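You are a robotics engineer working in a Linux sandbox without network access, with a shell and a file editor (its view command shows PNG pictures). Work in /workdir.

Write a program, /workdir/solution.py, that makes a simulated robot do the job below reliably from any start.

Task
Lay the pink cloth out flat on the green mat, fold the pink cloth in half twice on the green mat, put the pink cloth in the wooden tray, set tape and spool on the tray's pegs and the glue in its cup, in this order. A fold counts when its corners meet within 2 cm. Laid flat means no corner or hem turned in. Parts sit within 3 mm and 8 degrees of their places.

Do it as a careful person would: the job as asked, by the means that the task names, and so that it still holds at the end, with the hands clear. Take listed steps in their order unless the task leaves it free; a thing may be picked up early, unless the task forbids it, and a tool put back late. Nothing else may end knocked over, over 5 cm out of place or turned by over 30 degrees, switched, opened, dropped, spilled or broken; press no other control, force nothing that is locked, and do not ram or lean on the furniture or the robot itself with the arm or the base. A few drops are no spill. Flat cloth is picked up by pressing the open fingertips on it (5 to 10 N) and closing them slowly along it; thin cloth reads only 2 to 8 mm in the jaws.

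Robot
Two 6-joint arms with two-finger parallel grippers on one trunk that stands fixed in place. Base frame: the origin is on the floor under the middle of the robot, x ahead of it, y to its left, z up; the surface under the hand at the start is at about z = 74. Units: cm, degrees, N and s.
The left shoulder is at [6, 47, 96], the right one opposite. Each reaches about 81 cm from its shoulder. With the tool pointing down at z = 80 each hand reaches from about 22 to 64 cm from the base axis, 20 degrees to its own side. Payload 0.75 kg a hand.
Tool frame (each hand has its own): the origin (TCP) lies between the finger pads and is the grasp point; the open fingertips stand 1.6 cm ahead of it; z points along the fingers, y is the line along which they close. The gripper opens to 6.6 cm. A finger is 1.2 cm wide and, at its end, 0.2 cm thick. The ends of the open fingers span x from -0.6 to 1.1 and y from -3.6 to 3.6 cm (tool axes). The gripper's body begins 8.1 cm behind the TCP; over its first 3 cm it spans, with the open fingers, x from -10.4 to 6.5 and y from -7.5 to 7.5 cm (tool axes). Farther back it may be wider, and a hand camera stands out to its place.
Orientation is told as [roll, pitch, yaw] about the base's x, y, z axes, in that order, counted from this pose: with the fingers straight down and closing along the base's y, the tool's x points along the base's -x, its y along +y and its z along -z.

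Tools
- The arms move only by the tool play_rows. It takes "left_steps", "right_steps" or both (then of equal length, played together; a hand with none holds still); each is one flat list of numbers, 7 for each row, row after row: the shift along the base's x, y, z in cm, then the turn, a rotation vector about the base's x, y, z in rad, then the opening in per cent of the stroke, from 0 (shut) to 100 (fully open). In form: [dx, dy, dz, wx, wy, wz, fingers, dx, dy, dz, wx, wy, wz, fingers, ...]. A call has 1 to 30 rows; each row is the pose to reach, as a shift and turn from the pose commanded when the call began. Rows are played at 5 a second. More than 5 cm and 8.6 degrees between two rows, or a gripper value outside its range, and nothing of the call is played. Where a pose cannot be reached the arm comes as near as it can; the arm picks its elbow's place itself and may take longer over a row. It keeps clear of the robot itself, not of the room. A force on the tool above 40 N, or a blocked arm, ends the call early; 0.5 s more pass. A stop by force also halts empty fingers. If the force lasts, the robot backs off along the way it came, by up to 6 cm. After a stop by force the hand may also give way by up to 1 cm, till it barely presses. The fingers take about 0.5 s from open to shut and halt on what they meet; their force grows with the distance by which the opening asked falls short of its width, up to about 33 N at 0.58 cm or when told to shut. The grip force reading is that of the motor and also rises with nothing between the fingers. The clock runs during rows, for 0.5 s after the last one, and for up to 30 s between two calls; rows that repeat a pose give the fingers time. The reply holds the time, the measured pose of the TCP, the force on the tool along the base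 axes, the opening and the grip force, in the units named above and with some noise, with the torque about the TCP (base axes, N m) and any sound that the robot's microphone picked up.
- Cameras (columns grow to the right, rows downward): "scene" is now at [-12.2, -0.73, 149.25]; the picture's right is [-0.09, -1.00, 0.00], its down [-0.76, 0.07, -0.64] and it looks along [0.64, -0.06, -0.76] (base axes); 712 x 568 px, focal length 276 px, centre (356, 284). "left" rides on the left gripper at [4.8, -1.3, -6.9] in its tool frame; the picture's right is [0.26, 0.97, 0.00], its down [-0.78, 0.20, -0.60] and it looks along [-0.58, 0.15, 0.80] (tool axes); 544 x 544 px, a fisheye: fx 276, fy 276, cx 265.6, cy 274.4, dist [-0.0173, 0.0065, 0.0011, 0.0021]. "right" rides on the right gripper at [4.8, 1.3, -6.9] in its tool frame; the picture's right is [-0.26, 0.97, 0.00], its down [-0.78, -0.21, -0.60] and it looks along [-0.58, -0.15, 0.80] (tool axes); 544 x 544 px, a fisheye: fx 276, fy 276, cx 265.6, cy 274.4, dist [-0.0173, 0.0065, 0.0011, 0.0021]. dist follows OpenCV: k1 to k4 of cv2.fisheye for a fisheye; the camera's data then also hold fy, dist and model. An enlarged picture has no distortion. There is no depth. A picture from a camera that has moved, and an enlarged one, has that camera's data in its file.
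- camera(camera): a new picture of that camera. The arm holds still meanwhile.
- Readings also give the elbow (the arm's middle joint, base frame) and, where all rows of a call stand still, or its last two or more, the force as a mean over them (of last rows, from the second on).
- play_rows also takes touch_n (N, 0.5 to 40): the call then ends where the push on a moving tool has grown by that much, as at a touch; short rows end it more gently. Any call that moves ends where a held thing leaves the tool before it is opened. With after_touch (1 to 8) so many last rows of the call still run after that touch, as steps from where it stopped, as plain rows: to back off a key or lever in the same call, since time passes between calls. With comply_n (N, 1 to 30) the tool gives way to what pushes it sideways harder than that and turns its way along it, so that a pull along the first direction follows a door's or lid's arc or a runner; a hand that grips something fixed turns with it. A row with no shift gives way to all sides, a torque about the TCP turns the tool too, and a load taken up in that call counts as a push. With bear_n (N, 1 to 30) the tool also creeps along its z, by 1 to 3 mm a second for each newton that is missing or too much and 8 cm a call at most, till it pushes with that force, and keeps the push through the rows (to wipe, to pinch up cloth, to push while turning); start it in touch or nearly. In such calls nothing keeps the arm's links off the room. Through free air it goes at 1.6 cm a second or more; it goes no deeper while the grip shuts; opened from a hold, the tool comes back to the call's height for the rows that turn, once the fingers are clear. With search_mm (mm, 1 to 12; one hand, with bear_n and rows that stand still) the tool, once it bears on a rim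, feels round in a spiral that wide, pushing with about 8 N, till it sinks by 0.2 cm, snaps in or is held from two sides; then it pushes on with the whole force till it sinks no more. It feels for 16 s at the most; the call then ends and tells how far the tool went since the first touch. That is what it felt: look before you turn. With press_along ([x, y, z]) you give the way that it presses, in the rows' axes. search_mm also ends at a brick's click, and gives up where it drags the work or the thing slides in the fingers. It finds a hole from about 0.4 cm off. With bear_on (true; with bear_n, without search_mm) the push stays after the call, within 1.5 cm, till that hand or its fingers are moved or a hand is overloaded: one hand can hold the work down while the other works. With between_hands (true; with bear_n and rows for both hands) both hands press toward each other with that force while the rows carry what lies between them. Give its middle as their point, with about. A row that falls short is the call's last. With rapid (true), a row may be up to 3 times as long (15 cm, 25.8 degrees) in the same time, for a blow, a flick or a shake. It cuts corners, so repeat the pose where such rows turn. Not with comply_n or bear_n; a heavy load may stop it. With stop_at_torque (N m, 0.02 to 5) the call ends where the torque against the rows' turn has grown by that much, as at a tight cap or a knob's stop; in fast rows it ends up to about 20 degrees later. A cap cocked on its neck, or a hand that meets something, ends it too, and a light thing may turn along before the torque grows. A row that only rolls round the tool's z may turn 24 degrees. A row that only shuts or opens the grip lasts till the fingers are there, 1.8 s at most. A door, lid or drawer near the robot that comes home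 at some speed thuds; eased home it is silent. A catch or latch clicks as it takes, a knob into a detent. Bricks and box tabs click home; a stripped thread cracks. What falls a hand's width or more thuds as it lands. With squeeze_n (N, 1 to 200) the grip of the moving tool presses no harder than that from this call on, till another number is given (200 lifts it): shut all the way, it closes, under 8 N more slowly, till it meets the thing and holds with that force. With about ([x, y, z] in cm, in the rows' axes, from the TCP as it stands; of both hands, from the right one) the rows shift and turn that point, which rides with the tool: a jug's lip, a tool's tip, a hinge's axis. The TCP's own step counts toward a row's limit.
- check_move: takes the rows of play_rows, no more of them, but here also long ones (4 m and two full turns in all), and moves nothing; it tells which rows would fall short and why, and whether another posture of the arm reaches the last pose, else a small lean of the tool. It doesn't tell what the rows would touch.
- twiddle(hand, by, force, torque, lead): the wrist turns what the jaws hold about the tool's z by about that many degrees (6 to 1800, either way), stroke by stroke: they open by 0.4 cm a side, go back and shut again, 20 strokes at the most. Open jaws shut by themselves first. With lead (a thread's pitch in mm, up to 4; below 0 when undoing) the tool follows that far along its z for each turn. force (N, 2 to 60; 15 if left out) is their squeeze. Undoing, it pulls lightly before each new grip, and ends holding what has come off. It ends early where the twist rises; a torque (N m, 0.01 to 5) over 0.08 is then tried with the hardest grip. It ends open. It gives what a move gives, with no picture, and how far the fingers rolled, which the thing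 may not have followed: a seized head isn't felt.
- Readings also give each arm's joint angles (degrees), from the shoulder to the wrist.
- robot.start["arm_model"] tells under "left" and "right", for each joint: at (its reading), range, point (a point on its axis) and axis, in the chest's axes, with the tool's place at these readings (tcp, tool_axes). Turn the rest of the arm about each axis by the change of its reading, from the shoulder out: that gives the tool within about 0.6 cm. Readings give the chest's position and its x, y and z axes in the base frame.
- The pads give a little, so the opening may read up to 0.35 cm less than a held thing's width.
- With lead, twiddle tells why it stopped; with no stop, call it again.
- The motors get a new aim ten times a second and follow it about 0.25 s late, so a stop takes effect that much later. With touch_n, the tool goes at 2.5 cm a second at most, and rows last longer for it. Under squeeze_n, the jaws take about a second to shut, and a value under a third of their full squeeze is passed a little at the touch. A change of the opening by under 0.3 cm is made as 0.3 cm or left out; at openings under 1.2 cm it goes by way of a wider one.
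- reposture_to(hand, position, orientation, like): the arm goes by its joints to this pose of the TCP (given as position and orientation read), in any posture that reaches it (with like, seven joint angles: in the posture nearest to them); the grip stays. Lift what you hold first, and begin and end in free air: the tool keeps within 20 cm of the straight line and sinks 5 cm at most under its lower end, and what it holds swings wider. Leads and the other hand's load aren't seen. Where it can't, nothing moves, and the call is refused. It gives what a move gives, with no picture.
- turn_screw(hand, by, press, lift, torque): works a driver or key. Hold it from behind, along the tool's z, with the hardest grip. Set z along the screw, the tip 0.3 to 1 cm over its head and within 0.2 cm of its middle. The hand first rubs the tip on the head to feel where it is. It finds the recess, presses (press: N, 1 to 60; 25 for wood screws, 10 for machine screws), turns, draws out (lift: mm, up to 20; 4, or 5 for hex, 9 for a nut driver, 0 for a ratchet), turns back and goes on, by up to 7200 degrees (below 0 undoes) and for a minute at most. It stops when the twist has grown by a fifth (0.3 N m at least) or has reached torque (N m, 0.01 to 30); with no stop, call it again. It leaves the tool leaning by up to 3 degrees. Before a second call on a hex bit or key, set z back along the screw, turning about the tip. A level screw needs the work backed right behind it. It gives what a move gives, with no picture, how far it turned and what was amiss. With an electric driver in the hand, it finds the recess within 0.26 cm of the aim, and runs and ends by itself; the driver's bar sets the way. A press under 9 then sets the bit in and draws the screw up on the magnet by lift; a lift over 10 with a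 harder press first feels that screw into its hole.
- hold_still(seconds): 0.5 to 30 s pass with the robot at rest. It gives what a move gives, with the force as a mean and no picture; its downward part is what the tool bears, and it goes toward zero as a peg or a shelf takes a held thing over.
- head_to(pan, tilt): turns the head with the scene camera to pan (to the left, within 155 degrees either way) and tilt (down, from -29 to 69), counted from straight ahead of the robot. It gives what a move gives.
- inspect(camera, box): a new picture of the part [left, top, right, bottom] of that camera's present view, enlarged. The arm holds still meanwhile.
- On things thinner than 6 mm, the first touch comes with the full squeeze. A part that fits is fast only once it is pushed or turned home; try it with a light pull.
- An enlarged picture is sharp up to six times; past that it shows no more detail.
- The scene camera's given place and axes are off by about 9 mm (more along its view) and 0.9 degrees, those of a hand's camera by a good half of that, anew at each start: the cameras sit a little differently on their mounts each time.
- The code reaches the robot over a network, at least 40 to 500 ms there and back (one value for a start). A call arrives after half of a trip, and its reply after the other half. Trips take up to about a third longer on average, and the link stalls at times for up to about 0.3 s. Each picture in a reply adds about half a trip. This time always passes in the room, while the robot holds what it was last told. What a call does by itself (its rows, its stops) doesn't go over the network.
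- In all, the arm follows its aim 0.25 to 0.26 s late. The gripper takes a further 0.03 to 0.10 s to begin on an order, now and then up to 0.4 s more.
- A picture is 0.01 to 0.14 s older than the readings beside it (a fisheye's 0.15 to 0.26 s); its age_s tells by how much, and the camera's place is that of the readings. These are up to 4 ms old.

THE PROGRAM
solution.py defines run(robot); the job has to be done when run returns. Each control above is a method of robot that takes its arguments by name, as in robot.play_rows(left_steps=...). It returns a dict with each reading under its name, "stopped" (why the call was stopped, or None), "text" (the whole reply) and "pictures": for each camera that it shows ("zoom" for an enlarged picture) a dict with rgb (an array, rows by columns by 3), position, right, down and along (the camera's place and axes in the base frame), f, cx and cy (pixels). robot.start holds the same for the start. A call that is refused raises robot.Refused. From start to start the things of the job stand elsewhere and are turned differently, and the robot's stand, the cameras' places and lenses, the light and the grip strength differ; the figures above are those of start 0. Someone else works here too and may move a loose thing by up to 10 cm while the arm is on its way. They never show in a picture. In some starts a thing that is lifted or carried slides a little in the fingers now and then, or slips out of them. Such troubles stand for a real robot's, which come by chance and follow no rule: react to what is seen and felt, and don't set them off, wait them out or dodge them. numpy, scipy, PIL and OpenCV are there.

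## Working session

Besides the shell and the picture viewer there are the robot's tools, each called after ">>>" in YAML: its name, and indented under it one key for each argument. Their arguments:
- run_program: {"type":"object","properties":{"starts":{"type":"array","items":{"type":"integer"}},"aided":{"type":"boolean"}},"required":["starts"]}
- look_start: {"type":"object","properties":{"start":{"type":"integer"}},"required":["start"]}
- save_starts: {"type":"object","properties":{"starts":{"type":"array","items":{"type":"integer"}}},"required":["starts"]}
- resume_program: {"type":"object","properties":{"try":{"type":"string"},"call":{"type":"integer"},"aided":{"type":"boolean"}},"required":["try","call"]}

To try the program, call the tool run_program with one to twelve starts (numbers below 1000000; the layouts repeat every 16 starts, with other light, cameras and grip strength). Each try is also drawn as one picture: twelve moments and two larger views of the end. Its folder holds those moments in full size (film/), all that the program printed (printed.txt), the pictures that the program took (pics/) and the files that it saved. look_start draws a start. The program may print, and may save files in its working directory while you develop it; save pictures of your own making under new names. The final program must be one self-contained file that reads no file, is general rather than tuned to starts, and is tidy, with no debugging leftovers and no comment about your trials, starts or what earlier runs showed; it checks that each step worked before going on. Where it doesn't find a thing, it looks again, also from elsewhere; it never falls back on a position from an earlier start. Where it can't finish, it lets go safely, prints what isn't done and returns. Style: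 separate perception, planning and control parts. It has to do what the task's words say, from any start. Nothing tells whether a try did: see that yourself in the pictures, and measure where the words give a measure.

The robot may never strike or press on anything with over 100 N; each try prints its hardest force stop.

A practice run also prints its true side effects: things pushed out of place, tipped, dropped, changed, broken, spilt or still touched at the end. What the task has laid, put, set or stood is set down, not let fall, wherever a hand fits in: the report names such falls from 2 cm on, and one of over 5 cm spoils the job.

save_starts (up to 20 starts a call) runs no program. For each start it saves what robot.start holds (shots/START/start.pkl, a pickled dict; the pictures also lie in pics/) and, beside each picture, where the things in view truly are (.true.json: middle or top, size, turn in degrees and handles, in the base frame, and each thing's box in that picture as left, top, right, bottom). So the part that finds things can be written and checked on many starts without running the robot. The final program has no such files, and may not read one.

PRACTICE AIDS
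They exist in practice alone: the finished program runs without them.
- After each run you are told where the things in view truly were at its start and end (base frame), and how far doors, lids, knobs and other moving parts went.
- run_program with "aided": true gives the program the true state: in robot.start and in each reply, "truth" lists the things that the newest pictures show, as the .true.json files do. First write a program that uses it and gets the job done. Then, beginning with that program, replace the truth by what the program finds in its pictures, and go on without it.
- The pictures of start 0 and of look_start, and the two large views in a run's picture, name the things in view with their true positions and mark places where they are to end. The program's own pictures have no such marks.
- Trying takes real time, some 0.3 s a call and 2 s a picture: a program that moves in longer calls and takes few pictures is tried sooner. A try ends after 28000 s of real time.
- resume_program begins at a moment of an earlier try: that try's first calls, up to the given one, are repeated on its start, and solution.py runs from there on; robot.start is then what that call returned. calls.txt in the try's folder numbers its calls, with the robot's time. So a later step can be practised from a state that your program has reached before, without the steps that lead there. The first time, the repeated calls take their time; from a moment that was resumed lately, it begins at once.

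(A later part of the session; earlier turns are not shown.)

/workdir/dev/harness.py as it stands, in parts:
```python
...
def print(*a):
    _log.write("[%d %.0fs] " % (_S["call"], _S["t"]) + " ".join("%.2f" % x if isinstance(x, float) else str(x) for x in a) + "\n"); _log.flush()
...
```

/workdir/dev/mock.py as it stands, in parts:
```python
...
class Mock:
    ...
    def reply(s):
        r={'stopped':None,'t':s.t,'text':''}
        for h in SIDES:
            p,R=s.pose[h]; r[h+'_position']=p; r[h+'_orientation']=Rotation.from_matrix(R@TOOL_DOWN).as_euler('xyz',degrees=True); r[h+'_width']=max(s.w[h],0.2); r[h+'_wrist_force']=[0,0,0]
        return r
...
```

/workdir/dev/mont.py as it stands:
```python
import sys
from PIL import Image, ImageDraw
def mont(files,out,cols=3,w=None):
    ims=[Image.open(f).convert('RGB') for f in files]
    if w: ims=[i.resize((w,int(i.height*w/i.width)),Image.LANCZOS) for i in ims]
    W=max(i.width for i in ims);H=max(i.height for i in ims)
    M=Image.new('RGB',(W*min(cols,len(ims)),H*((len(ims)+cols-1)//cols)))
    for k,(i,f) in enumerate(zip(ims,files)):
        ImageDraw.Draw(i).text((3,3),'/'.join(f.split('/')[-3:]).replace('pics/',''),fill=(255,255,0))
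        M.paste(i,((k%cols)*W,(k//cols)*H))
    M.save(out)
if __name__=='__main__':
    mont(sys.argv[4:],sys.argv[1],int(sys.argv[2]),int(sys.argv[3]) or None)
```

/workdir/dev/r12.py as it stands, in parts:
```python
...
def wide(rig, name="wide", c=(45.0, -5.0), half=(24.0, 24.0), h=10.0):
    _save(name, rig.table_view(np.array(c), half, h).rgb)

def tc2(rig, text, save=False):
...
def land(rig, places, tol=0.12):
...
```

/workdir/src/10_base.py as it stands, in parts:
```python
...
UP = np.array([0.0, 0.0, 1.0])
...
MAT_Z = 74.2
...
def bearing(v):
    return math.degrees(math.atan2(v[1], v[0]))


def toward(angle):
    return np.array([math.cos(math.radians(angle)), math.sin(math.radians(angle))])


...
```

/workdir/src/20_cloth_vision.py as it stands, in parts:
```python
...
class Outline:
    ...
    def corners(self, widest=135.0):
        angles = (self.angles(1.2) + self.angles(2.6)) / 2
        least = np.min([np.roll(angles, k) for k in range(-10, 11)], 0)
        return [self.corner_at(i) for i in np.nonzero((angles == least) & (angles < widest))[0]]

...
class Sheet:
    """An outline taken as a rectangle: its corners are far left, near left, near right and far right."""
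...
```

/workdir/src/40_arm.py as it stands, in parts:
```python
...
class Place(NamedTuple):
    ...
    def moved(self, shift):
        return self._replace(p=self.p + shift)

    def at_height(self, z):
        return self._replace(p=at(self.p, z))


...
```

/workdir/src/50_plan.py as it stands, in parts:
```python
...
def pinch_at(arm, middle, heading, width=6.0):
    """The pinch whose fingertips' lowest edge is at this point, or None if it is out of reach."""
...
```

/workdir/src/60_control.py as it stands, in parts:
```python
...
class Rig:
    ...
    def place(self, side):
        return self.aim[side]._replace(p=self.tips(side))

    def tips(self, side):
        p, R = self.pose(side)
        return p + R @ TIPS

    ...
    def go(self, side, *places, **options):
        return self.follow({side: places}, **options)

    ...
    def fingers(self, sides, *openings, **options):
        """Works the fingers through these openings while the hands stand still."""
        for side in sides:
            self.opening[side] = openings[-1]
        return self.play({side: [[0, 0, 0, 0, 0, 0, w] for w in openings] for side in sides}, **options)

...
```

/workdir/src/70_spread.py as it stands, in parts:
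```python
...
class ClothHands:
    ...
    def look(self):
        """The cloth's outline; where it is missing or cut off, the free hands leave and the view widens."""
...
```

```bash
cd /workdir; cat src/20_cloth_vision.py; cat dev/r12.py; cat dev/build.sh; cat dev/hooks.py
```

```text
# ======================================================================== perception: cloth

CLOTH_Z = MAT_Z + 0.3


class Corner(NamedTuple):
    xy: np.ndarray
    inward: np.ndarray
    angle: float


def cloth_mask(rgb):
    return cv2.morphologyEx(colour_mask(rgb, (156, 3), 45, 70), cv2.MORPH_OPEN, disc(3))


class Outline:
    """The cloth's silhouette on the table, as evenly spaced points, counter-clockwise."""
    PITCH = 0.2

    def __init__(self, points):
        if cv2.contourArea(points.astype(np.float32), oriented=True) < 0:
            points = points[::-1]
        loop = np.vstack([points, points[:1]])
        run = np.r_[0.0, np.cumsum(np.linalg.norm(np.diff(loop, axis=0), axis=1))]
        steps = np.arange(0.0, run[-1], self.PITCH)
        self.points = np.c_[np.interp(steps, run, loop[:, 0]), np.interp(steps, run, loop[:, 1])]
        self.area = cv2.contourArea(self.points.astype(np.float32))
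        self.middle = cv2.minAreaRect(self.points.astype(np.float32))[0] * np.ones(2)

    def depth(self, xy):
        """How far inside the outline a point lies; below zero outside."""
        return cv2.pointPolygonTest(self.points.astype(np.float32), (float(xy[0]), float(xy[1])), True)

    def legs(self, length):
        k = int(length / self.PITCH)
        return np.roll(self.points, -k, 0) - self.points, np.roll(self.points, k, 0) - self.points

    def angles(self, length):
        ahead, behind = self.legs(length)
        return np.degrees(np.arctan2(cross2(ahead, behind), (ahead * behind).sum(1))) % 360.0

    def corner_at(self, index):
        ahead = self.legs(3.5)[0][index]
        angle = self.angles(3.5)[index]
        return Corner(self.points[index], toward(bearing(ahead) + angle / 2), angle)

    def corners(self, widest=135.0):
        angles = (self.angles(1.2) + self.angles(2.6)) / 2
        least = np.min([np.roll(angles, k) for k in range(-10, 11)], 0)
        return [self.corner_at(i) for i in np.nonzero((angles == least) & (angles < widest))[0]]

    def farthest(self, score):
        """The corner at the point with the highest score."""
        return self.corner_at(int(np.argmax(score(self.points))))

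    def corner_like(self, seen):
        """The corner that answers to one seen in another picture, or None."""
        options = self.corners(160.0)
        if seen.angle > 125.0:
            options.append(self.farthest(lambda p: -np.linalg.norm(p - seen.xy, axis=1)))
        options = [c for c in options if norm(c.xy - seen.xy) < 4.0 and c.inward @ seen.inward > 0.6]
        return min(options, key=lambda c: norm(c.xy - seen.xy) + c.angle / 20.0, default=None)


def trace(top, mask):
    contour = largest_contour(mask)
    if contour is None or cv2.contourArea(contour) * top.cell ** 2 < 40.0:
        return None
    return Outline(top.to_base(cv2.approxPolyDP(contour, 1.0, True)[:, 0]))


def find_cloth(view, centre, half, z=CLOTH_Z):
    top = TopView(view, centre, half, z)
    return trace(top, cloth_mask(top.rgb))


def refine_cloth(outline, view, sees):
    """The outline, redrawn from a closer view at those points that this view sees."""
    top = TopView(view, outline.middle, 36.0, CLOTH_Z)
    known = cv2.fillPoly(np.zeros(top.rgb.shape[:2], np.uint8), [top.to_pixels(outline.points).round().astype(int)], 1)
    return trace(top, cv2.morphologyEx(np.where(sees(top.points), cloth_mask(top.rgb), known), cv2.MORPH_OPEN, disc(3)))


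class Hem(NamedTuple):
    """Two corners that look like the ends of one hem; the cloth lies to the left of the way between them."""
    first: Corner
    second: Corner
    doubt: float


def find_hems(outline):
    hems = []
    for first, second in itertools.permutations(outline.corners(), 2):
        chord = second.xy - first.xy
        outside = cross2(outline.points - first.xy, unit(chord)).max()
        slants = (wrap(bearing(first.inward) - bearing(chord) - 45.0),
                  wrap(bearing(second.inward) - bearing(chord) - 135.0))
        inside = -outline.depth(first.xy + chord / 2)
        if CLOTH - 11.0 < norm(chord) < CLOTH + 2.5 and max(outside, inside) < 4.5 and max(np.abs(slants)) < 45.0:
            doubt = (abs(norm(chord) - CLOTH) + outside + max(inside, 0.0) + sum(np.abs(slants)) / 15.0
                     + (abs(first.angle - 90.0) + abs(second.angle - 90.0)) / 15.0)
            hems.append(Hem(first, second, doubt))
    return sorted(hems, key=lambda hem: hem.doubt)


def hem_line(hem):
    """A point on a hem near its start, and the hem's direction; the corners themselves may be curled."""
    n = len(hem)
    if n < 40:
        return None
    return np.median(hem[12:min(45, n // 2)], 0), unit(hem[-n // 4:-n // 10].mean(0) - hem[n // 10:n // 4].mean(0))


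def crossing(first, second, default):
    if first is None or second is None or abs(cross2(first[1], second[1])) < 0.5:
        return default
    return first[0] + first[1] * cross2(second[0] - first[0], second[1]) / cross2(first[1], second[1])


class Sheet:
    """An outline taken as a rectangle: its corners are far left, near left, near right and far right."""
    DIAGONALS = np.array([[1, 1], [-1, 1], [-1, -1], [1, -1]])

    def __init__(self, outline, frame):
        self.outline = outline
        local = frame.to_local(outline.points)
        ends = np.array([np.argmax(local @ way) for way in self.DIAGONALS])
        hems = np.split(np.roll(outline.points, -ends[0], 0), (ends[1:] - ends[0]) % len(local))
        self.corners = np.array([crossing(hem_line(hems[k - 1][::-1]), hem_line(hems[k]), outline.points[ends[k]])
                                 for k in range(4)])
        chords = np.roll(self.corners, -1, 0) - self.corners
        self.middles = self.corners + chords / 2                  # left, near, right, far
        self.inwards = np.array([toward(bearing(chord) + 90.0) for chord in chords])
        self.sides = np.linalg.norm(chords, axis=1)
        self.diagonals = np.linalg.norm(self.corners[:2] - self.corners[2:], axis=1)
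        self.chamfers = np.array([-outline.depth(corner) for corner in self.corners])
        self.dents = np.array([((hem[15:-15] - middle) @ inward).max(initial=0.0)
                               for hem, middle, inward in zip(hems, self.middles, self.inwards)])
        self.extent = np.abs(local).max()
        self.cover = outline.area / CLOTH ** 2

    def edge_middle(self, k):
        """The point of the outline half way between two corners."""
        offsets = self.outline.points - self.middles[k]
        score = np.abs(cross2(self.inwards[k], offsets)) + 0.1 * np.abs(offsets @ self.inwards[k])
        return self.middles[k] + self.inwards[k] * (offsets[score.argmin()] @ self.inwards[k])

    def flaw_as_open(self):
        """The worst departure from an open, flat cloth; up to 1 is good."""
        return max((1.0 - self.cover) / 0.05, (CLOTH - self.sides.min()) / 1.3, self.dents.max() / 1.3,
                   (CLOTH * math.sqrt(2) - self.diagonals.min()) / 1.8, self.chamfers.max() / 1.4)

    def flaw_as_folded(self, folds):
        """The worst departure from a cloth folded this often; a layer that misses its mate makes a side longer."""
        excess = self.sides - ([CLOTH / 2, CLOTH, CLOTH / 2, CLOTH] if folds == 1 else CLOTH / 2)
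        return max(excess.max() / 1.0, -excess.min() / 1.8, abs(self.diagonals[0] - self.diagonals[1]) / 2.5,
                   self.dents.max() / 1.5, self.chamfers.max() / 1.8, abs(self.cover * 2 ** folds - 1.0) / 0.09)

def hv(rig, side, name="hv"):
    v = rig.hand_view(side); _save(name, v.rgb); return v

def wide(rig, name="wide", c=(45.0, -5.0), half=(24.0, 24.0), h=10.0):
    _save(name, rig.table_view(np.array(c), half, h).rgb)

def tc2(rig, text, save=False):
    v = rig.table_view(np.array([44.0, -4.0]), (20.0, 20.0), 14.0)
    if save: _save("wide", v.rgb)
    c = np.array(_truth("pink cloth")["own_corners"]) + at(_S["shift"], -74.3)
    if "order2" not in _S:
        o = np.argsort(-c[:, 1] if np.ptp(c[:, 1]) > np.ptp(c[:, 0]) else -c[:, 0]); _S["order2"] = o
    c = c[_S["order2"]]; d = np.linalg.norm(c[:, None] - c, axis=2)
    print("  TC", text, "L", c[0] - c[1], "R", c[2] - c[3], "A-B", (c[0] + c[1] - c[2] - c[3]) / 2, "gap %.1f" % d.max(), "at", c[0], [(rig.tips(s) - [0, 0, 74.3]).round(1) for s in SIDES], [rig.width(s) for s in SIDES])

def run(robot):
    q = open("/workdir/dev/queue").read().strip().split("\n"); open("/workdir/dev/queue", "w").write("\n".join(q[1:]))
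    rig = _restore(robot, "049"); w = Spreader(rig); print(q[0]); eval(q[0])

def tc(rig, text, save=True):
    v = rig.table_view(np.array([44.0, -5.0]), (20.0, 24.0), 18.0)
    if save: _save("wide", v.rgb)
    c = np.array(_truth("pink cloth")["own_corners"]) + at(_S["shift"], -74.3); o = _S["order"]; c = c[o]
    print("  TC", text, "far-near L", c[0] - c[1], "R", c[3] - c[2], "nearL", c[1], "nearR", c[2], "tips", [(rig.tips(s) - [0, 0, 74.3]).round(1) for s in SIDES], [rig.width(s) for s in SIDES])

def land(rig, places, tol=0.12):
    for k in range(4):
        paths = {}
        for s, p in places.items():
            back = 0.8 * toward(rig.arms[s].azimuth(p.p) + 140.0)
            paths[s] = [p.moved(at(back, 1.2))._replace(roll=p.roll + 1.5), p]
        rig.follow(paths, speed=0.7, settle=1)
        err = {s: rig.tips(s) - p.p for s, p in places.items()}; print("   land", err)
        places = {s: p for s, p in places.items() if abs(err[s][:2] @ toward(p.heading + 90.0)) > tol or norm(err[s]) > 0.4}
        if not places: break

def g1(w, inset=2.5, drag=4.0, roll=28.0, stretch=1.5, crease=35.0, y=-5.5, way=1.0, path="slope", low=1.1, force=6.0, bias=0.0):
    rig = w.rig; sh = Sheet(w.look(), rig.mat)
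    c = np.array(_truth("pink cloth")["own_corners"])[:, :2] + _S["shift"]; _S["order"] = [int(np.argmin(np.linalg.norm(c - p, axis=1))) for p in sh.corners]
    print("corner errors", (sh.corners - c[_S["order"]]).tolist())
    mids = {"left": sh.corners[0] + 17.5 * unit(sh.corners[1] - sh.corners[0]), "right": sh.corners[3] + 17.5 * unit(sh.corners[2] - sh.corners[3])}
    pins = {s: pinch_at(rig.arms[s], mids[s] + [bias, 0] + inset * sh.inwards[k], bearing(sh.inwards[k]), 6.0) for s, k in (("left", 0), ("right", 2))}
    rig.follow({s: [p.place.moved(8 * UP), p.place.moved(2.5 * UP)] for s, p in pins.items()}, opening=6.0)
    land(rig, {s: p.place.moved(0.5 * UP) for s, p in pins.items()})
    P = dict(bear_n=force, press_along=[0, 0, -1])
    for rows in ([6.0] * 2, [6.0] * 8, list(np.linspace(6, 0, 8)[1:]) + [0, 0]):
        rig.fingers(SIDES, *rows, **P); print("   at", [(rig.tips(s) - pins[s].place.p, rig.reply[s + "_wrist_force"][2]) for s in SIDES])
    pair = Pair(rig); pair.span += stretch; H = 14.5; back = way * toward(rig.mat.yaw); end = np.array([crease, y]) + 1.5 * back; lean = roll * back
    pair.follow(pair.places(pair.middle, 8.0, pair.way), pair.places(pair.middle, H + 3.8, pair.way), speed=2.5, settle=3); tc(rig, "hang", False)
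    pair.follow(pair.places(end + (H + drag) * back, H + 2.8), speed=2.5, settle=3); tc(rig, "start", False)
    if path == "slope": pts = [(H + drag - u * (H - 1.5), H + 2.5 - u * (H - 1.3), u) for u in (0.25, 0.5, 0.75, 1.0)]
    if path == "arc": pts = [(H + drag - (H + 0.5) * math.sin(a), 1.0 + (H - 0.5) * math.cos(a), a / 1.37) for a in (0.0, 0.35, 0.7, 1.05, 1.37)]
    for d, z, u in pts:
        pair.follow(pair.places(end + d * back, z, None, lean * u), speed=2.0, settle=1); tc(rig, "z %.0f" % z, False)
    pair.follow(pair.places(end, low, None, lean), speed=2.0, settle=1); tc(rig, "end", False); hv(rig, "left")
    rig.fingers(SIDES, 2.5)
    pair.follow(*[{s: rig.place(s).moved(at(-2.5 * back, rise)) for s in SIDES} for rise in (2.5, 8.0)], speed=1.5)
    rig.park(*SIDES); tc(rig, "free", False); Sheet(w.look(), rig.mat).flaw_as_folded(1); print("STRIP")


def shut(rig, sides, force, width=STROKE):
    P = dict(bear_n=force, press_along=[0, 0, -1])
    rig.fingers(sides, *[width] * 10, **P); print("   pressed", [(rig.tips(s), rig.reply[s + "_wrist_force"][2]) for s in sides])
    if rig.fingers(sides, *np.linspace(width, 0, 8)[1:], 0, 0, **P): rig.fingers(sides, 0.0, 0.0)
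    print("   shut", [(rig.tips(s), rig.width(s)) for s in sides])


def true_mid(rig):
    rig.table_view(np.array([44.0, -4.0]), (20.0, 20.0), 14.0)
    c = np.array(_truth("pink cloth")["own_corners"])[:, :2] + _S["shift"]
    return c.mean(0)

def rot(w, half=11.0, goal=(45.5, -3.0), force=2.0):
    rig = w.rig; sh = Sheet(w.look(), rig.mat); tc2(rig, "strip")
    C = sh.corners.mean(0); way = bearing(sh.middles[0] - sh.middles[2]); end = 180.0 + rig.mat.yaw
    def P(u, z):
        c, a = C + u * (np.array(goal) - C), way + u * (end - way)
        return {s: Place(at(c + SIGN[s] * (half + 0.3 * u) * toward(a), z), a - 90.0 - (170.0 if s == "left" else 0.0)) for s in SIDES}
    rig.follow({s: [P(0, MAT_Z + 8)[s], P(0, MAT_Z + 0.9)[s]] for s in SIDES}, opening=0.0, settle=1)
    B = dict(bear_n=force, press_along=[0, 0, -1])
    rig.fingers(SIDES, *[0.0] * 8, **B); z = {s: rig.tips(s)[2] for s in SIDES}; print(z)
    rig.follow({s: [P(u, z[s])[s] for u in np.linspace(0, 1, 7)[1:]] for s in SIDES}, speed=1.3, **B)
    print("at", [(rig.tips(s) - P(1, MAT_Z)[s].p, rig.reply[s + "_wrist_force"]) for s in SIDES])
    rig.park(*SIDES); tc2(rig, "turned", True); Sheet(w.look(), rig.mat).flaw_as_folded(1)

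def scoop(rig, side, point, inward, roll=40.0, push=3.4, flip=False, width=3.5):
    place = scoop_place(rig.arms[side], point, inward, roll, width)
    if flip: place = place._replace(heading=place.heading + 180.0, roll=-roll)
    rig.go(side, rig.place(side).at_height(max(rig.tips(side)[2], MAT_Z + 9)), place.moved(8.0 * UP), place, opening=width, settle=2); rig.reach(side, place, 0.3, tries=1)
    rig.press({side: push * inward}, 2.0)
    if rig.fingers([side], 0.0): rig.fingers([side], 0.0)
    print("scooped", rig.tips(side) - at(point, MAT_Z), rig.width(side))


def trace_(w, h=6.0, pull=2.0, roll=45.0, depth=2.3, width=3.0, gap=None, rise=0.0, stop=3.0, way=-1.0, dm=17.0):
    rig = w.rig; sh = Sheet(w.look(), rig.mat); n = sh.inwards[2]; u = unit(sh.corners[3] - sh.corners[2])
    M = sh.corners[2] + dm * u; M = M - sh.outline.depth(M) * n
    scoop(rig, "right", M, n, push=3.0)
    rig.go("right", rig.place("right").at_height(MAT_Z + h).moved(at(-pull * n, 0)), speed=1.5, settle=2); tc2(rig, "tent")
    now = Sheet(w.look(), rig.mat); N = now.outline.points[np.argmin(np.abs((now.outline.points - rig.tips("right")[:2]) @ u) - 0.2 * (now.outline.points @ n))]
    c = now.corners[1 if way < 0 else 0]; print("N", N, "corner", c)
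    place = scoop_place(rig.arms["left"], N, -n, roll, width).moved([0, 0, -0.3])
    rig.go("left", place.moved(8.0 * UP), place, opening=width, settle=2); rig.reach("left", place, 0.2, tries=1); hv(rig, "left")
    place = place.moved(at(-(1.3 + depth) * n, 0.0)); rig.go("left", place, speed=1.0, settle=1); hv(rig, "left"); wide(rig, "w", N - 5 * u, (14.0, 12.0), 6.0); tc2(rig, "in")
< truncated lines 264-268 >
..."w", N - 5 * u, (14.0, 12.0), 6.0)


def side_place(side, point, inward, lean, width, height, phase=0.0):
    """lower fingertip at point/height, fingers pointing inward and down, turned by phase about their axis"""
    heading = bearing(inward) + SIGN[side] * 90.0
    R = turn("ZYX", [heading, 0.0, -SIGN[side] * lean]) @ TOOL_DOWN
    return Place(at(point, MAT_Z + height) + R[:, 1] * np.sign(R[2, 1]) * width / 2, heading, 0.0, -SIGN[side] * lean)

def rolled(side, p, heading, lean, phase):
    R = turn("ZYX", [heading, 0.0, -SIGN[side] * lean]) @ TOOL_DOWN
    R = R @ turn("z", -SIGN[side] * phase)
    h, t, r = Rotation.from_matrix(R @ TOOL_DOWN).as_euler("ZYX", degrees=True)
    return Place(p, h, -t, r)

def ruck(w, sh, side="left", a=1.3, b=2.2, push=3.5, ahead=3.5, lean=45.0, width=3.0, depth=2.3, stop=2.5, force=2.0, enter=True):
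    rig = w.rig; c = sh.corners[1 if side == "left" else 2]; n = sh.inwards[0 if side == "left" else 2]; u = toward(bearing(n) + SIGN[side] * 90.0)
    P = lambda along, inside, h: side_place(side, c + along * u + inside * n, n, lean, width, h)
    rig.go(side, P(a, b, 9.0), P(a, b, 0.9), opening=width, settle=1); rig.reach(side, P(a, b, 0.9), 0.3, tries=1)
    rig.press({side: push * u}, force); print("pushed", rig.tips(side) - P(a + push, b, 0).p)
    rig.go(side, rig.place(side).moved(1.5 * UP), P(a + push, -2.5, 2.0), P(a + push + ahead, -2.5, 1.5), P(a + push + ahead, -1.5, 0.35), speed=1.5, settle=1)
    rig.reach(side, P(a + push + ahead, -1.5, 0.35), 0.2, tries=1)
    tc2(rig, "rucked"); hv(rig, side); wide(rig, "w", c + 5 * u + 4 * n, (11.0, 11.0), 5.0)
    if not enter: return
    rig.go(side, P(a + push + ahead, depth, 0.35), speed=1.0, settle=1); hv(rig, side); wide(rig, "w", c + 5 * u + 4 * n, (11.0, 11.0), 5.0)
    rig.go(side, P(push + stop, depth, 0.35), speed=1.0, settle=1); tc2(rig, "slid"); hv(rig, side)
    rig.fingers([side], 0.0); tc2(rig, "shut"); wide(rig, "w", c + 5 * u + 4 * n, (11.0, 11.0), 5.0)

def e1(w, **k):
    rig = w.rig; sh = Sheet(w.look(), rig.mat); tc2(rig, "start")
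    n = sh.inwards[2]; u = unit(sh.corners[3] - sh.corners[2]); M = sh.corners[2] + 2.8 * u; M = M - sh.outline.depth(M) * n
    scoop(rig, "right", M, n, roll=30.0, push=3.8); tc2(rig, "scooped"); hv(rig, "right")
    sh2 = Sheet(w.look(), rig.mat); sh.corners[1] = sh2.corners[1]
    ruck(w, sh, **k)
    rig.follow({s: [rig.place(s).moved(5 * UP)] for s in SIDES}, speed=1.5, settle=1, may_stop=True); tc2(rig, "lift"); hv(rig, "left"); wide(rig, "w", (36, -3), (14, 14), 8)

def ruck2(w, a=1.0, b=1.8, push=2.2, ahead=3.0, lean=45.0, width=6.0, depth=2.3, slide=0.0, force=2.0, h=0.35, lift=True):
    rig = w.rig; sh = Sheet(w.look(), rig.mat); tc2(rig, "start")
    c = dict(zip(SIDES, sh.corners[1:3])); n = dict(zip(SIDES, sh.inwards[[0, 2]])); u = {s: toward(bearing(n[s]) + SIGN[s] * 90.0) for s in SIDES}
    def P(*pts, width=width): return {s: [side_place(s, c[s] + x * u[s] + y * n[s], n[s], lean, width, z) for x, y, z in pts] for s in SIDES}
    rig.follow(P((a, b, 9.0), (a, b, 0.9)), opening=width, settle=1); rig.follow(P((a, b, 0.7)), settle=1, speed=1.0)
    rig.press({s: push * u[s] for s in SIDES}, force); print("pushed", [rig.tips(s) - P((a + push, b, 0))[s][0].p for s in SIDES])
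    X = a + push + ahead
    rig.follow(P((a + push, b - 0.5, 1.5), (a + push, -2.5, 1.5), (X, -2.5, 1.2), (X, -1.5, h)), speed=1.5, settle=1)
    rig.follow(P((X, -1.2, h)), speed=1.0, settle=1); print("before", [rig.tips(s) - P((X, -1.2, h))[s][0].p for s in SIDES])
    mid = (c["left"] + c["right"]) / 2 + [5, 0]; half = (9.0, norm(c["left"] - c["right"]) / 2 + 5)
    tc2(rig, "rucked"); hv(rig, "left"); hv(rig, "right"); wide(rig, "w", mid, half, 5.0)
    rig.follow(P((X, depth, h)), speed=1.0, settle=1); hv(rig, "left"); hv(rig, "right"); tc2(rig, "in")
    if slide: X -= slide; rig.follow(P((X, depth, h)), speed=1.0, settle=1); tc2(rig, "slid")
    for wd in (4.0, 2.0): rig.follow(P((X, depth, h + 0.4), width=wd), opening=wd, speed=0.7)
    if rig.fingers(SIDES, 0.0): rig.fingers(SIDES, 0.0)
    tc2(rig, "shut")
    if lift:
        rig.follow({s: [rig.place(s).moved(at(-0.7 * n[s], 5.0))] for s in SIDES}, speed=1.5, settle=1, may_stop=True); tc2(rig, "lift"); hv(rig, "left"); hv(rig, "right"); wide(rig, "w", mid, half, 8.0)

def tent(w, h=6.0, pull=1.5, lean=45.0, depth=2.3, width=5.0, low=0.45, push=3.8, roll=30.0, press=False):
    rig = w.rig; sh = Sheet(w.look(), rig.mat); n = sh.inwards[2]; u = unit(sh.corners[3] - sh.corners[2]); tc2(rig, "start")
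    M = sh.edge_middle(2)
    scoop(rig, "right", M, n, roll=roll, push=push); tc2(rig, "scooped")
    rig.go("right", rig.place("right").at_height(MAT_Z + h).moved(at(-pull * n, 0)), speed=1.5, settle=2); tc2(rig, "tent", True)
    now = Sheet(w.look(), rig.mat); N = now.edge_middle(0); print("N", N, "M", M, "corners", now.corners)
    P = lambda inside, z, width=width: side_place("left", N - inside * n, -n, lean, width, z)
    rig.go("left", P(-2.5, 8.0), P(-2.0, 1.5), P(-1.5, low), opening=width, settle=2); rig.reach("left", P(-1.5, low), 0.2, tries=1); hv(rig, "left")
    if press: rig.press({"left": -(1.5 + depth) * n}, 1.0)
    else: rig.go("left", P(depth, low), speed=1.0, settle=1)
    hv(rig, "left"); tc2(rig, "in")
    rig.go("left", P(depth, low + 0.5, 2.5), opening=2.5, speed=0.8)
    if rig.fingers(["left"], 0.0): rig.fingers(["left"], 0.0)
    tc2(rig, "shut"); hv(rig, "left"); wide(rig, "w", (N + M) / 2, (14.0, 14.0), 6.0)
    return sh

def bar(w, stretch=1.0, way=-1.0, x=45.0, drag=0.5, phase=0.0, low=1.5, lean=45.0, H=17.0, y=-3.0, **k):
    sh = tent(w, **k); rig = w.rig
    span = norm((rig.tips("left") - rig.tips("right"))[:2]); print("span", span); span = sh.sides[[1, 3]].mean() - 4.4 + stretch
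    back = way * toward(rig.mat.yaw); side = toward(rig.mat.yaw + 90.0); end = np.array([x, y]) - 8.75 * back
    def P(m, z, ph=0.0): return {s: [rolled(s, at(m + SIGN[s] * side * span / 2, MAT_Z + z), rig.mat.yaw, lean, ph)] for s in SIDES}
    here = (rig.tips("left") + rig.tips("right"))[:2] / 2
    rig.follow(P(here, 9.0), speed=2.0); rig.follow(P(here, H + 3.5), speed=2.5, settle=3); tc2(rig, "hang"); wide(rig, "w", here, (14.0, 14.0), 20.0)
    rig.follow(P(end + (H + drag) * back, H + 2.5), speed=2.0, settle=4); tc2(rig, "start"); hv(rig, "left")
    for a in (0.0, 0.35, 0.7, 1.05, 1.37):
        rig.follow(P(end + (H + drag - (H + 0.5) * math.sin(a)) * back, 1.0 + (H - 0.5) * math.cos(a), phase * a / 1.37), speed=2.0, settle=1); tc2(rig, "a %.2f" % a)
        if a == 0.7: wide(rig, "w", (x, y), (14.0, 14.0), 10.0)
    rig.follow(P(end, low, phase), speed=2.0, settle=1); tc2(rig, "end"); hv(rig, "left")
    rig.fingers(SIDES, 1.5)
    rig.follow({s: [rig.place(s).moved(at(SIGN[s] * d * side, z)) for d, z in ((3.5, 1.5), (6.0, 6.0))] for s in SIDES}, speed=1.2)
    rig.park(*SIDES); tc2(rig, "free"); wide(rig, "w", (x, y), (14.0, 14.0), 2.0); Sheet(w.look(), rig.mat).flaw_as_folded(2)

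def grab(w, a=1.3, b=2.2, push=3.5, ahead=2.9, lean=45.0, width=5.5, depth=2.5, force=2.0, pics=True):
    rig = w.rig; sh = Sheet(w.look(), rig.mat); tc2(rig, "start")
    c = dict(zip(SIDES, sh.corners[1:3])); n = dict(zip(SIDES, sh.inwards[[0, 2]])); u = {s: toward(bearing(n[s]) + SIGN[s] * 90.0) for s in SIDES}
    def P(*pts, width=width): return {s: [side_place(s, c[s] + x * u[s] + y * n[s], n[s], lean, width, z) for x, y, z in pts] for s in SIDES}
    rig.follow(P((a, b, 9.0), (a, b, 0.9)), opening=width, settle=1); rig.follow(P((a, b, 0.7)), settle=1, speed=1.0)
    rig.press({s: push * u[s] for s in SIDES}, force); print("pushed", [rig.tips(s) - P((a + push, b, 0))[s][0].p for s in SIDES])
    X = a + push + ahead
    rig.follow(P((a + push, b - 0.5, 1.5), (a + push, -2.5, 1.5), (X, -2.5, 1.2), (X, -1.5, 0.7)), speed=1.5, settle=1)
    rig.follow(P((X, -1.2, 0.6)), speed=1.0, settle=1); print("before", [rig.tips(s) - P((X, -1.2, 0.6))[s][0].p for s in SIDES])
    mid = (c["left"] + c["right"]) / 2 + [5, 0]; half = (9.0, norm(c["left"] - c["right"]) / 2 + 5)
    tc2(rig, "rucked")
    if pics: hv(rig, "left"); hv(rig, "right")
    rig.press({s: (1.2 + depth) * n[s] for s in SIDES}, 1.0); tc2(rig, "in")
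    if pics: hv(rig, "left"); hv(rig, "right")
    rig.follow(P((X, depth, 0.8), width=2.5), opening=2.5, speed=0.7)
    if rig.fingers(SIDES, 0.0): rig.fingers(SIDES, 0.0)
    tc2(rig, "shut")
    return sh

def flip(w, back=4.5, lean=45.0, phase=160.0, stretch=0.6, apex=11.0, **k):
    sh = grab(w, **k); rig = w.rig; n = dict(zip(SIDES, sh.inwards[[0, 2]])); u = unit(sh.middles[3] - sh.middles[1]); yaw = bearing(u); v = toward(yaw + 90.0)
    rig.follow({s: [rig.place(s).at_height(MAT_Z + 2.5).moved(at(-d * u - stretch * n[s], 0)) for d in (0.5, back)] for s in SIDES}, speed=1.5, settle=2); tc2(rig, "drawn", True); hv(rig, "left")
    now = Sheet(w.look(), rig.mat); far = dict(zip(SIDES, now.corners[[0, 3]])); g = {s: rig.tips(s)[:2] for s in SIDES}
    tail = {s: sh.sides[j] - (far[s] - g[s]) @ u - 0.4 for s, j in zip(SIDES, (0, 2))}; print("tail", tail, "sides", sh.sides, "far", far)
    goal = {s: g[s] + u * ((far[s] - g[s]) @ u - tail[s]) for s in SIDES}
    def P(t, z, ph): return {s: [rolled(s, at(g[s] + t * (goal[s] - g[s]), MAT_Z + z), yaw, lean, ph)] for s in SIDES}
    for t, z, ph in ((0.1, 6.5, 20), (0.3, apex - 1, 55), (0.5, apex, 90), (0.7, apex - 1.5, 125), (0.88, 6.0, 150), (0.97, 3.5, phase), (1.0, 2.0, phase)):
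        rig.follow(P(t, z, ph), speed=2.0, settle=1); tc2(rig, "t %.2f" % t)
        if t in (0.5, 0.88): wide(rig, "w", (48, -3), (16, 16), 10)
    hv(rig, "left"); hv(rig, "right"); wide(rig, "w", (52, -3), (14, 14), 4)
    rig.fingers(SIDES, 1.2)
    rig.follow({s: [rig.place(s).moved(at(SIGN[s] * d * v, z)) for d, z in ((2.0, 1.0), (4.0, 2.0), (6.0, 6.0))] for s in SIDES}, speed=1.2)
    rig.park(*SIDES); tc2(rig, "free"); wide(rig, "w", (52, -3), (14.0, 14.0), 2.0); Sheet(w.look(), rig.mat).flaw_as_folded(2)
#!/bin/bash
cd /workdir; cat src/*.py dev/$1.py dev/harness.py > solution.py; python3 -m py_compile solution.py; python3 -m pyflakes solution.py 2>/dev/null | head
np.set_printoptions(precision=2, suppress=True, linewidth=250)
Pinch.contacts = lambda s: [s.middle + k * toward(s.place.heading + 90.0) * s.width / 2 for k in (1, -1)]
def _tc():
    t = _truth("pink cloth"); return t and np.array(t["own_corners"])
_wrap(Spreader, "take", lambda r, w, o, corners, style: print("  take", [(s, c.xy, round(c.angle)) for s, c in corners.items()], "style", style.width, style.both_on_cloth, "->", r, [w.rig.width(s) for s in SIDES]))
def _fingers_after(r, rig, sides, *o, **k):
    if "bear_n" in k and "search_mm" not in k: print("   pull", sides, "span %.1f" % norm(rig.tips("left") - rig.tips("right")), [rig.reply[s + "_wrist_force"] for s in SIDES], [rig.width(s) for s in SIDES])
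_wrap(Rig, "fingers", _fingers_after)
def _stage(w, *a, _n=""):
    p = Pair(w.rig); print(_n.upper(), "span %.1f way %.0f" % (p.span, p.way), [w.rig.width(s) for s in SIDES])
for _n in ("open_from_corner", "lay_from_side", "lay_from_hem", "lay_flat"): _wrap(Spreader, _n, None, lambda w, *a, _n=_n: _stage(w, _n=_n))
for _n in ("fold_once", "fold_again", "lay"): _wrap(Folder, _n, None, lambda w, *a, _n=_n: _stage(w, _n="F_" + _n))
for _n in ("scoop", "draw_into", "fetch"): _wrap(Stower, _n, None, lambda w, *a, _n=_n: _stage(w, _n="S_" + _n))
def _shape(s): return "cover %.3f sides %s diag %s dents %s cham %s ext %.1f" % (s.cover, s.sides, s.diagonals, s.dents, s.chamfers, s.extent)
def _flat_after(r, w, s):
    c = _tc(); x = ""
    if c is not None:
        i = [int(np.argmin(np.linalg.norm(c[:, :2] + _S.get("shift", 0) - p, axis=1))) for p in s.corners]; c = c[i]
        x = "TRUE open %s sides %s z %s" % (_truth("pink cloth")["lies_open"], np.linalg.norm(c - np.roll(c, -1, 0), axis=1).round(1), (c[:, 2] - 74.3).round(1))
    if s.cover > 0.6: print("  flat?", r, "flaw %.2f" % s.flaw_as_open(), _shape(s), x)
_wrap(Spreader, "is_flat", _flat_after)
def _fold_after(r, s, folds):
    c = _tc(); x = ""
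    if c is not None:
        d = np.linalg.norm(c[:, None] - c, axis=2); x = "TRUE gap %.1f" % (np.sort(d, 1)[:, 1].max() if folds == 1 else d.max()) + " rel " + str((c - at(s.corners[1] - _S.get("shift", 0), 74.3)).round(1).tolist())
    print("  folded?", folds, "flaw %.2f" % r, _shape(s), x)
_wrap(Sheet, "flaw_as_folded", _fold_after)
_wrap(Rig, "press", lambda r, rig, slides, force, opening=None: opening is None and print("    pressed", [(s, rig.tips(s), rig.reply[s + "_wrist_force"]) for s in slides]))
def _time_limit(*a, **k):
    if _S["t"] > globals().get("_LIMIT", 1e9): raise SystemError("time")
for _n in ("open_from_corner", "lay_from_hem"): _wrap(Spreader, _n, None, _time_limit)
_PN = {'tape': 'narrow green tape roll', 'spool': 'copper wire spool', 'glue': 'small white glue bottle'}
def _show_part(view, part, foot, axis, text):
    t = _truth(_PN[part.name]); im = view.rgb.copy(); lean = Rotation.align_vectors([axis], [UP])[0].as_matrix()
    for u in view.pixels(foot + rings_seen(part, part.rims, (view.p - foot) @ lean, 24)[0] @ lean.T): cv2.circle(im, u.round().astype(int).tolist(), 1, (255, 0, 255), -1)
    if _S.get("tray"):
        for u in view.pixels(np.array([at(_S["tray"].to_base(p), TRAY_Z) for p in [(TRAY_NEAR, y) for y in range(-12, 13)] + [(x, y) for x in range(-21, -12) for y in (-12.5, 12.5)]])): cv2.circle(im, u.round().astype(int).tolist(), 1, (0, 255, 255), -1)
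    print("   fit", part.name, _save(part.name, im), text, "axis", np.degrees(axis[:2]), "local", _S.get("tray") and _S["tray"].to_local(foot) - part.seat, "z %.2f" % foot[2], "truth", t and (t["centre"], t["tilt"]))
_wrap(globals(), "fit_part", lambda r, view, part, foot, axes, spread: view.lens is not None and spread is not UPRIGHT and _show_part(view, part, r[0], r[1], "moved %s share %.2f" % (r[0] - foot, r[2])))
_wrap(globals(), "refit_part", lambda r, view, part, e: _show_part(view, part, e if r is None else r, UP, "refit %s" % (None if r is None else r - e)))
def _tray_after(r, view, tray):
    if r: _S["tray"] = r
    if view.lens is not None: print("   tray", r and (r.origin - tray.origin, round(r.yaw - tray.yaw, 2)))
_wrap(globals(), "fit_tray", _tray_after)
_wrap(Setter, "survey", lambda r, w: print("SURVEY", [(p.name, w.tray.to_local(f) - p.seat, _truth(_PN[p.name]) and (_truth(_PN[p.name])["centre"], _truth(_PN[p.name])["tilt"])) for p, f in r.items()]))
_wrap(Room, "grasp", lambda r, room, part, foot: print("  grasp", part.name, r, "clear %.2f" % room.hand_clearance(r, grasp_opening(part))))
_wrap(Setter, "pick", lambda r, w, *a: print("  picked", w.rig.width("right"), r))
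_wrap(Setter, "insert", lambda r, w, *a: print("  inserted", r))
_wrap(Rig, "sink", lambda r, rig, side, *a, **k: print("     sink", r, rig.tips(side) - rig.aim[side].p, rig.reply[side + "_wrist_force"], rig.width(side)))
```

```bash
cd /workdir; cat dev/harness.py; cat dev/last.sh; cat >> dev/r12.py <<'EOF'

def hard(w, force=15.0, a=4.2, b=1.5, swing=0.0, width=6.4, rows=8, slide=0.0):
    """plain pinch at the open near-left corner; swing 0 closes along the open hem"""
    rig = w.rig; sh = Sheet(w.look(), rig.mat); tc2(rig, "start")
    c, n = sh.corners[1], sh.inwards[0]; u = toward(bearing(n) + 90.0)
    pin = pinch_at(rig.arms["left"], c + a * u + b * n, bearing(n) + swing, width)
    rig.go("left", pin.place.moved(8 * UP), pin.place.moved(2.5 * UP), opening=width)
    land(rig, {"left": pin.place.moved(0.5 * UP)}, 0.25)
    P = dict(bear_n=force, press_along=[0, 0, -1])
    rig.fingers(["left"], *[width] * 14, **P); print("   pressed", rig.tips("left") - pin.place.p, rig.reply["left_wrist_force"])
    if rig.fingers(["left"], *np.linspace(width, 0, rows)[1:], 0, 0, **P): rig.fingers(["left"], 0.0, 0.0)
    tc2(rig, "shut")
    rig.go("left", rig.place("left").at_height(MAT_Z + 7), speed=1.5, settle=1, may_stop=True); tc2(rig, "lift"); wide(rig, "w", c + 5 * u + 4 * n, (11.0, 11.0), 8.0)
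EOF
dev/build.sh r12; printf '%s\n' "hard(w, 12.0)" "hard(w, 20.0)" "hard(w, 29.0, rows=20)" "hard(w, 20.0, a=1.5, b=4.2, swing=90.0)" "hard(w, 20.0, a=3.6, b=3.6, swing=45.0)" > dev/queue
```

```text
# ======================================================================== dev harness
import time as _time, pickle as _pickle, traceback as _tb, os as _os, glob as _glob
np.set_printoptions(precision=1, suppress=True, linewidth=250)
_log = open("log.txt", "a")
_T0 = _time.time()
_S = {"t": 0.0, "n": 0, "call": 0, "pic": 0}
_print = print
_START = _os.getcwd().split("start")[-1]
def print(*a):
    _log.write("[%d %.0fs] " % (_S["call"], _S["t"]) + " ".join("%.2f" % x if isinstance(x, float) else str(x) for x in a) + "\n"); _log.flush()
class _Robot:
    def __init__(s, r): s._r = r; s.start = r.start; s.Refused = r.Refused
    def __getattr__(s, n):
        f = getattr(s._r, n)
        def g(**k):
            r = f(**k); _S["call"] += 1; _S["t"] = r.get("t", _S["t"])
            if r.get("stopped"): print("   STOP", r["stopped"])
            if n == "play_rows":
                x = [l for l in r["text"].split("\n") if not l.startswith(("left", "right", "chest", "head", "t:", "stop"))]
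                if x: print("   TEXT", x)
            if r.get("pictures"):
                _S["truth"] = r.get("truth") or []
            return r
        return g
def _truth(name):
    x = [t for t in _S.get("truth", []) if t["name"] == name]
    return x[-1] if x else None
def _save(name, rgb):
    _S["n"] += 1; n = "d%03d_%s.jpg" % (_S["n"], name); cv2.imwrite(n, np.ascontiguousarray(rgb[..., ::-1]), [1, 88]); return n
def _wrap(owner, name, after=None, before=None):
    if not (name in owner if isinstance(owner, dict) else hasattr(owner, name)): return
    f = owner[name] if isinstance(owner, dict) else getattr(owner, name)
    def g(*a, **k):
        if before: before(*a, **k)
        r = f(*a, **k)
        if after: after(r, *a, **k)
        return r
    if isinstance(owner, dict): owner[name] = g
    else: setattr(owner, name, g)
def _dump(rig, path="state.pkl"):
    _pickle.dump(dict(arms={s: a.__dict__ for s, a in rig.arms.items()}, mat=tuple(rig.mat), scene=rig.scene.__dict__, shift=_S.get("shift", 0), empty=getattr(rig, "empty", None)), open(path, "wb"))
def _restore(robot, run):
    d = _pickle.load(open("/workdir/runs/%s_start%s/state.pkl" % (run, _START), "rb"))
    rig = Rig.__new__(Rig); rig.robot = robot; rig.reply = robot.hold_still(seconds=0.5); rig.arms = {}
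    for s in SIDES:
        rig.arms[s] = Arm.__new__(Arm); rig.arms[s].__dict__.update(d["arms"][s])
    rig.mat = Frame(*d["mat"]); rig.scene = View.__new__(View); rig.scene.__dict__.update(d["scene"]); _S["shift"] = d["shift"]
    rig.empty = d.get("empty") or {s: 0.0 for s in SIDES}
    rig.lag = {s: np.zeros(6) for s in SIDES}; rig.opening = {s: rig.width(s) if rig.width(s) > 1.0 else 0.0 for s in SIDES}; rig.aim = {}
    for s in SIDES:
        rig.opening[s] = min(rig.opening[s], STROKE); p, R = rig.pose(s); rig.aim[s] = Place(p, bearing(R[:, 1]) - 90.0)
    _S["rig"] = rig
    return rig
def _draw(o, view, centre, hand):
    top = TopView(view, centre, 14, MAT_Z + .3, .07) if hand else TopView(view, o.middle if o else centre, 30, MAT_Z + .3, .15)
    im = top.rgb.copy()
    if o:
        cv2.polylines(im, [top.to_pixels(o.points).round().astype(np.int32)], True, (255, 255, 255), 1)
        for c in o.corners():
            cv2.line(im, *[tuple(top.to_pixels(p).round().astype(int).tolist()) for p in (c.xy, c.xy + 1.5 * c.inward)], (0, 0, 255), 1)
    t = _truth("pink cloth")
    if t:
        for i, c in enumerate(t["own_corners"]):
            u = top.to_pixels(np.array(c[:2]) + _S.get("shift", 0)).round().astype(int).tolist(); cv2.circle(im, u, 4, (255, 255, 0), 1); cv2.putText(im, str(i), (u[0] + 5, u[1]), 0, .4, (255, 255, 0))
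    name = _save("hand" if hand else "scene", im); _S["ims"] = (_S.get("ims", []) + [(top, im, name)])[-3:]; _S["name"] = name
    if not hand: print("  look", name, o and "cover %.2f" % (o.area / CLOTH ** 2), t and t["own_corners"], t and t["lies_open"])
_wrap(globals(), "find_cloth", lambda o, view, centre, *a, **k: _draw(o, view, centre, view.lens is not None))
_wrap(globals(), "refine_cloth", lambda o, old, view, *a, **k: _draw(o, view, view.on_level(np.array([272., 150.]), MAT_Z), True))
def _pinch_before(rig, pinches, *a, **k):
    for top, im, name in _S.get("ims", [])[-len(pinches) - 1:]:
        for pinch in pinches.values():
            for c in pinch.contacts(): cv2.circle(im, top.to_pixels(c).round().astype(int).tolist(), 3, (0, 255, 255), -1)
        cv2.imwrite(name, np.ascontiguousarray(im[..., ::-1]))
def _pinch_after(r, rig, pinches, *a, **k):
    for side, pinch in pinches.items():
        p, R = rig.pose(side)
        print("  pinch", side, pinch.middle, "head %.0f tilt %.0f" % pinch.place[1:3], "swing", pinch.swing, "err", rig.tips(side) - pinch.place.p, "roll %.1f" % math.degrees(R[2, 1]), "w", rig.width(side), "F", rig.reply[side + "_wrist_force"])
_wrap(Rig, "pinch", _pinch_after, _pinch_before)
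def _cal_after(r, rig):
    t = _truth("green mat"); _S["rig"] = rig
    if t: _S["shift"] = rig.mat.origin - t["top"][:2]
    print("calibrated", rig.mat, _S.get("shift"), [len(a.sightings) for a in rig.arms.values()], getattr(rig, "empty", None)); _dump(rig)
_wrap(Rig, "calibrate", _cal_after)
if _os.path.exists("/workdir/dev/hooks.py"): exec(open("/workdir/dev/hooks.py").read())
_run = run
def run(robot):
    try: _run(_Robot(robot))
    except Exception: print(_tb.format_exc()); _print("EXC", _tb.format_exc()[-200:])
    if "rig" in _S: _dump(_S["rig"])
    print("real time %.0f" % (_time.time() - _T0))
#!/bin/bash
# usage: last.sh N [cols] [width] [pattern]  - logs of the last N runs and a montage of their pictures
cd /workdir; date +%H:%M; n=${1:-1}; rs=$(ls -d runs/* | tail -$n)
for r in $rs; do echo "== $r"; grep -v "   pull \[" $r/log.txt | cut -c1-${W:-250}; done
rm -f /tmp/m.png; f=""; for r in $rs; do f="$f $(ls $r/d*${4:-}*.jpg 2>/dev/null)"; done
python3 dev/mont.py /tmp/m.png ${2:-4} ${3:-400} $f
```

>>> resume_program:
  try: "081_start7"
  call: 104
  aided: true

```text
start 7: the program ran to its end; ended at 233 s after 11 calls; force stops 0; side effects: kit cloth is still touched; picture: runs/095_start7/film.png
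truly, at the start (base frame, cm): pink cloth middle [47.5, 32.1, 76.5], its own corners [[36.7, 33.5, 74.3], [43.6, 27.7, 74.1], [43.6, 23.8, 74.6], [50.9, 37.3, 74.1]], 20% lying open; green mat top [49.0, -10.0, 74.2], turned -90.0 degrees; wooden tray top [56.0, -47.0, 74.5], turned -90.0 degrees; narrow green tape roll middle [29.9, -39.7, 74.8], turned -175.0 degrees; copper wire spool middle [30.6, -46.9, 76.0], turned 172.0 degrees; small white glue bottle middle [30.0, -54.9, 78.7], turned -167.0 degrees; wooden tray middle [51.5, -47.0, 75.7], turned -90.0 degrees
truly, at the end (base frame, cm): pink cloth middle [44.8, -2.8, 75.5], its own corners [[33.8, 4.2, 78.0], [33.5, 4.8, 79.6], [61.2, 5.8, 74.3], [61.6, 3.6, 75.4]], 44% lying open; green mat top [49.0, -10.0, 74.2], turned -90.0 degrees; wooden tray top [56.0, -47.0, 74.5], turned -90.0 degrees; narrow green tape roll middle [29.9, -39.7, 74.8], turned -175.0 degrees; copper wire spool middle [30.6, -46.9, 76.0], turned 172.0 degrees; small white glue bottle middle [30.0, -54.9, 78.7], turned -167.0 degrees; wooden tray middle [51.5, -47.0, 75.7], turned -90.0 degrees
```

>>> resume_program:
  try: "081_start7"
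  call: 104
  aided: true

```text
start 7: the program ran to its end; ended at 238 s after 11 calls; force stops 0; side effects: kit cloth is still touched; picture: runs/096_start7/film.png
truly, at the start (base frame, cm): pink cloth middle [47.5, 32.1, 76.5], its own corners [[36.7, 33.5, 74.3], [43.6, 27.7, 74.1], [43.6, 23.8, 74.6], [50.9, 37.3, 74.1]], 20% lying open; green mat top [49.0, -10.0, 74.2], turned -90.0 degrees; wooden tray top [56.0, -47.0, 74.5], turned -90.0 degrees; narrow green tape roll middle [29.9, -39.7, 74.8], turned -175.0 degrees; copper wire spool middle [30.6, -46.9, 76.0], turned 172.0 degrees; small white glue bottle middle [30.0, -54.9, 78.7], turned -167.0 degrees; wooden tray middle [51.5, -47.0, 75.7], turned -90.0 degrees
truly, at the end (base frame, cm): pink cloth middle [45.0, -3.1, 74.9], its own corners [[29.9, 5.3, 74.3], [32.8, 4.1, 77.3], [61.3, 6.2, 74.3], [62.0, 3.0, 75.4]], 50% lying open; green mat top [49.0, -10.0, 74.2], turned -90.0 degrees; wooden tray top [56.0, -47.0, 74.5], turned -90.0 degrees; narrow green tape roll middle [29.9, -39.7, 74.8], turned -175.0 degrees; copper wire spool middle [30.6, -46.9, 76.0], turned 172.0 degrees; small white glue bottle middle [30.0, -54.9, 78.7], turned -167.0 degrees; wooden tray middle [51.5, -47.0, 75.7], turned -90.0 degrees
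```

>>> resume_program:
  try: "081_start7"
  call: 104
  aided: true

```text
start 7: the program ran to its end; ended at 237 s after 11 calls; force stops 0; side effects: kit cloth is still touched; picture: runs/097_start7/film.png
truly, at the start (base frame, cm): pink cloth middle [47.5, 32.1, 76.5], its own corners [[36.7, 33.5, 74.3], [43.6, 27.7, 74.1], [43.6, 23.8, 74.6], [50.9, 37.3, 74.1]], 20% lying open; green mat top [49.0, -10.0, 74.2], turned -90.0 degrees; wooden tray top [56.0, -47.0, 74.5], turned -90.0 degrees; narrow green tape roll middle [29.9, -39.7, 74.8], turned -175.0 degrees; copper wire spool middle [30.6, -46.9, 76.0], turned 172.0 degrees; small white glue bottle middle [30.0, -54.9, 78.7], turned -167.0 degrees; wooden tray middle [51.5, -47.0, 75.7], turned -90.0 degrees
truly, at the end (base frame, cm): pink cloth middle [45.2, -3.2, 74.8], its own corners [[33.8, 4.5, 75.4], [32.7, 3.6, 75.8], [61.6, 5.6, 74.3], [62.4, 2.8, 75.4]], 48% lying open; green mat top [49.0, -10.0, 74.2], turned -90.0 degrees; wooden tray top [56.0, -47.0, 74.5], turned -90.0 degrees; narrow green tape roll middle [29.9, -39.7, 74.8], turned -175.0 degrees; copper wire spool middle [30.6, -46.9, 76.0], turned 172.0 degrees; small white glue bottle middle [30.0, -54.9, 78.7], turned -167.0 degrees; wooden tray middle [51.5, -47.0, 75.7], turned -90.0 degrees
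```

>>> resume_program:
  try: "081_start7"
  call: 104
  aided: true

```text
start 7: the program ran to its end; ended at 235 s after 12 calls; force stops 0; side effects: kit cloth is still touched; picture: runs/098_start7/film.png
truly, at the start (base frame, cm): pink cloth middle [47.5, 32.1, 76.5], its own corners [[36.7, 33.5, 74.3], [43.6, 27.7, 74.1], [43.6, 23.8, 74.6], [50.9, 37.3, 74.1]], 20% lying open; green mat top [49.0, -10.0, 74.2], turned -90.0 degrees; wooden tray top [56.0, -47.0, 74.5], turned -90.0 degrees; narrow green tape roll middle [29.9, -39.7, 74.8], turned -175.0 degrees; copper wire spool middle [30.6, -46.9, 76.0], turned 172.0 degrees; small white glue bottle middle [30.0, -54.9, 78.7], turned -167.0 degrees; wooden tray middle [51.5, -47.0, 75.7], turned -90.0 degrees
truly, at the end (base frame, cm): pink cloth middle [45.9, -3.7, 75.1], its own corners [[29.2, 4.2, 74.3], [29.6, 1.1, 77.1], [63.8, 2.9, 75.0], [62.9, 1.6, 75.4]], 46% lying open; green mat top [49.0, -10.0, 74.2], turned -90.0 degrees; wooden tray top [56.0, -47.0, 74.5], turned -90.0 degrees; narrow green tape roll middle [29.9, -39.7, 74.8], turned -175.0 degrees; copper wire spool middle [30.6, -46.9, 76.0], turned 172.0 degrees; small white glue bottle middle [30.0, -54.9, 78.7], turned -167.0 degrees; wooden tray middle [51.5, -47.0, 75.7], turned -90.0 degrees
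```

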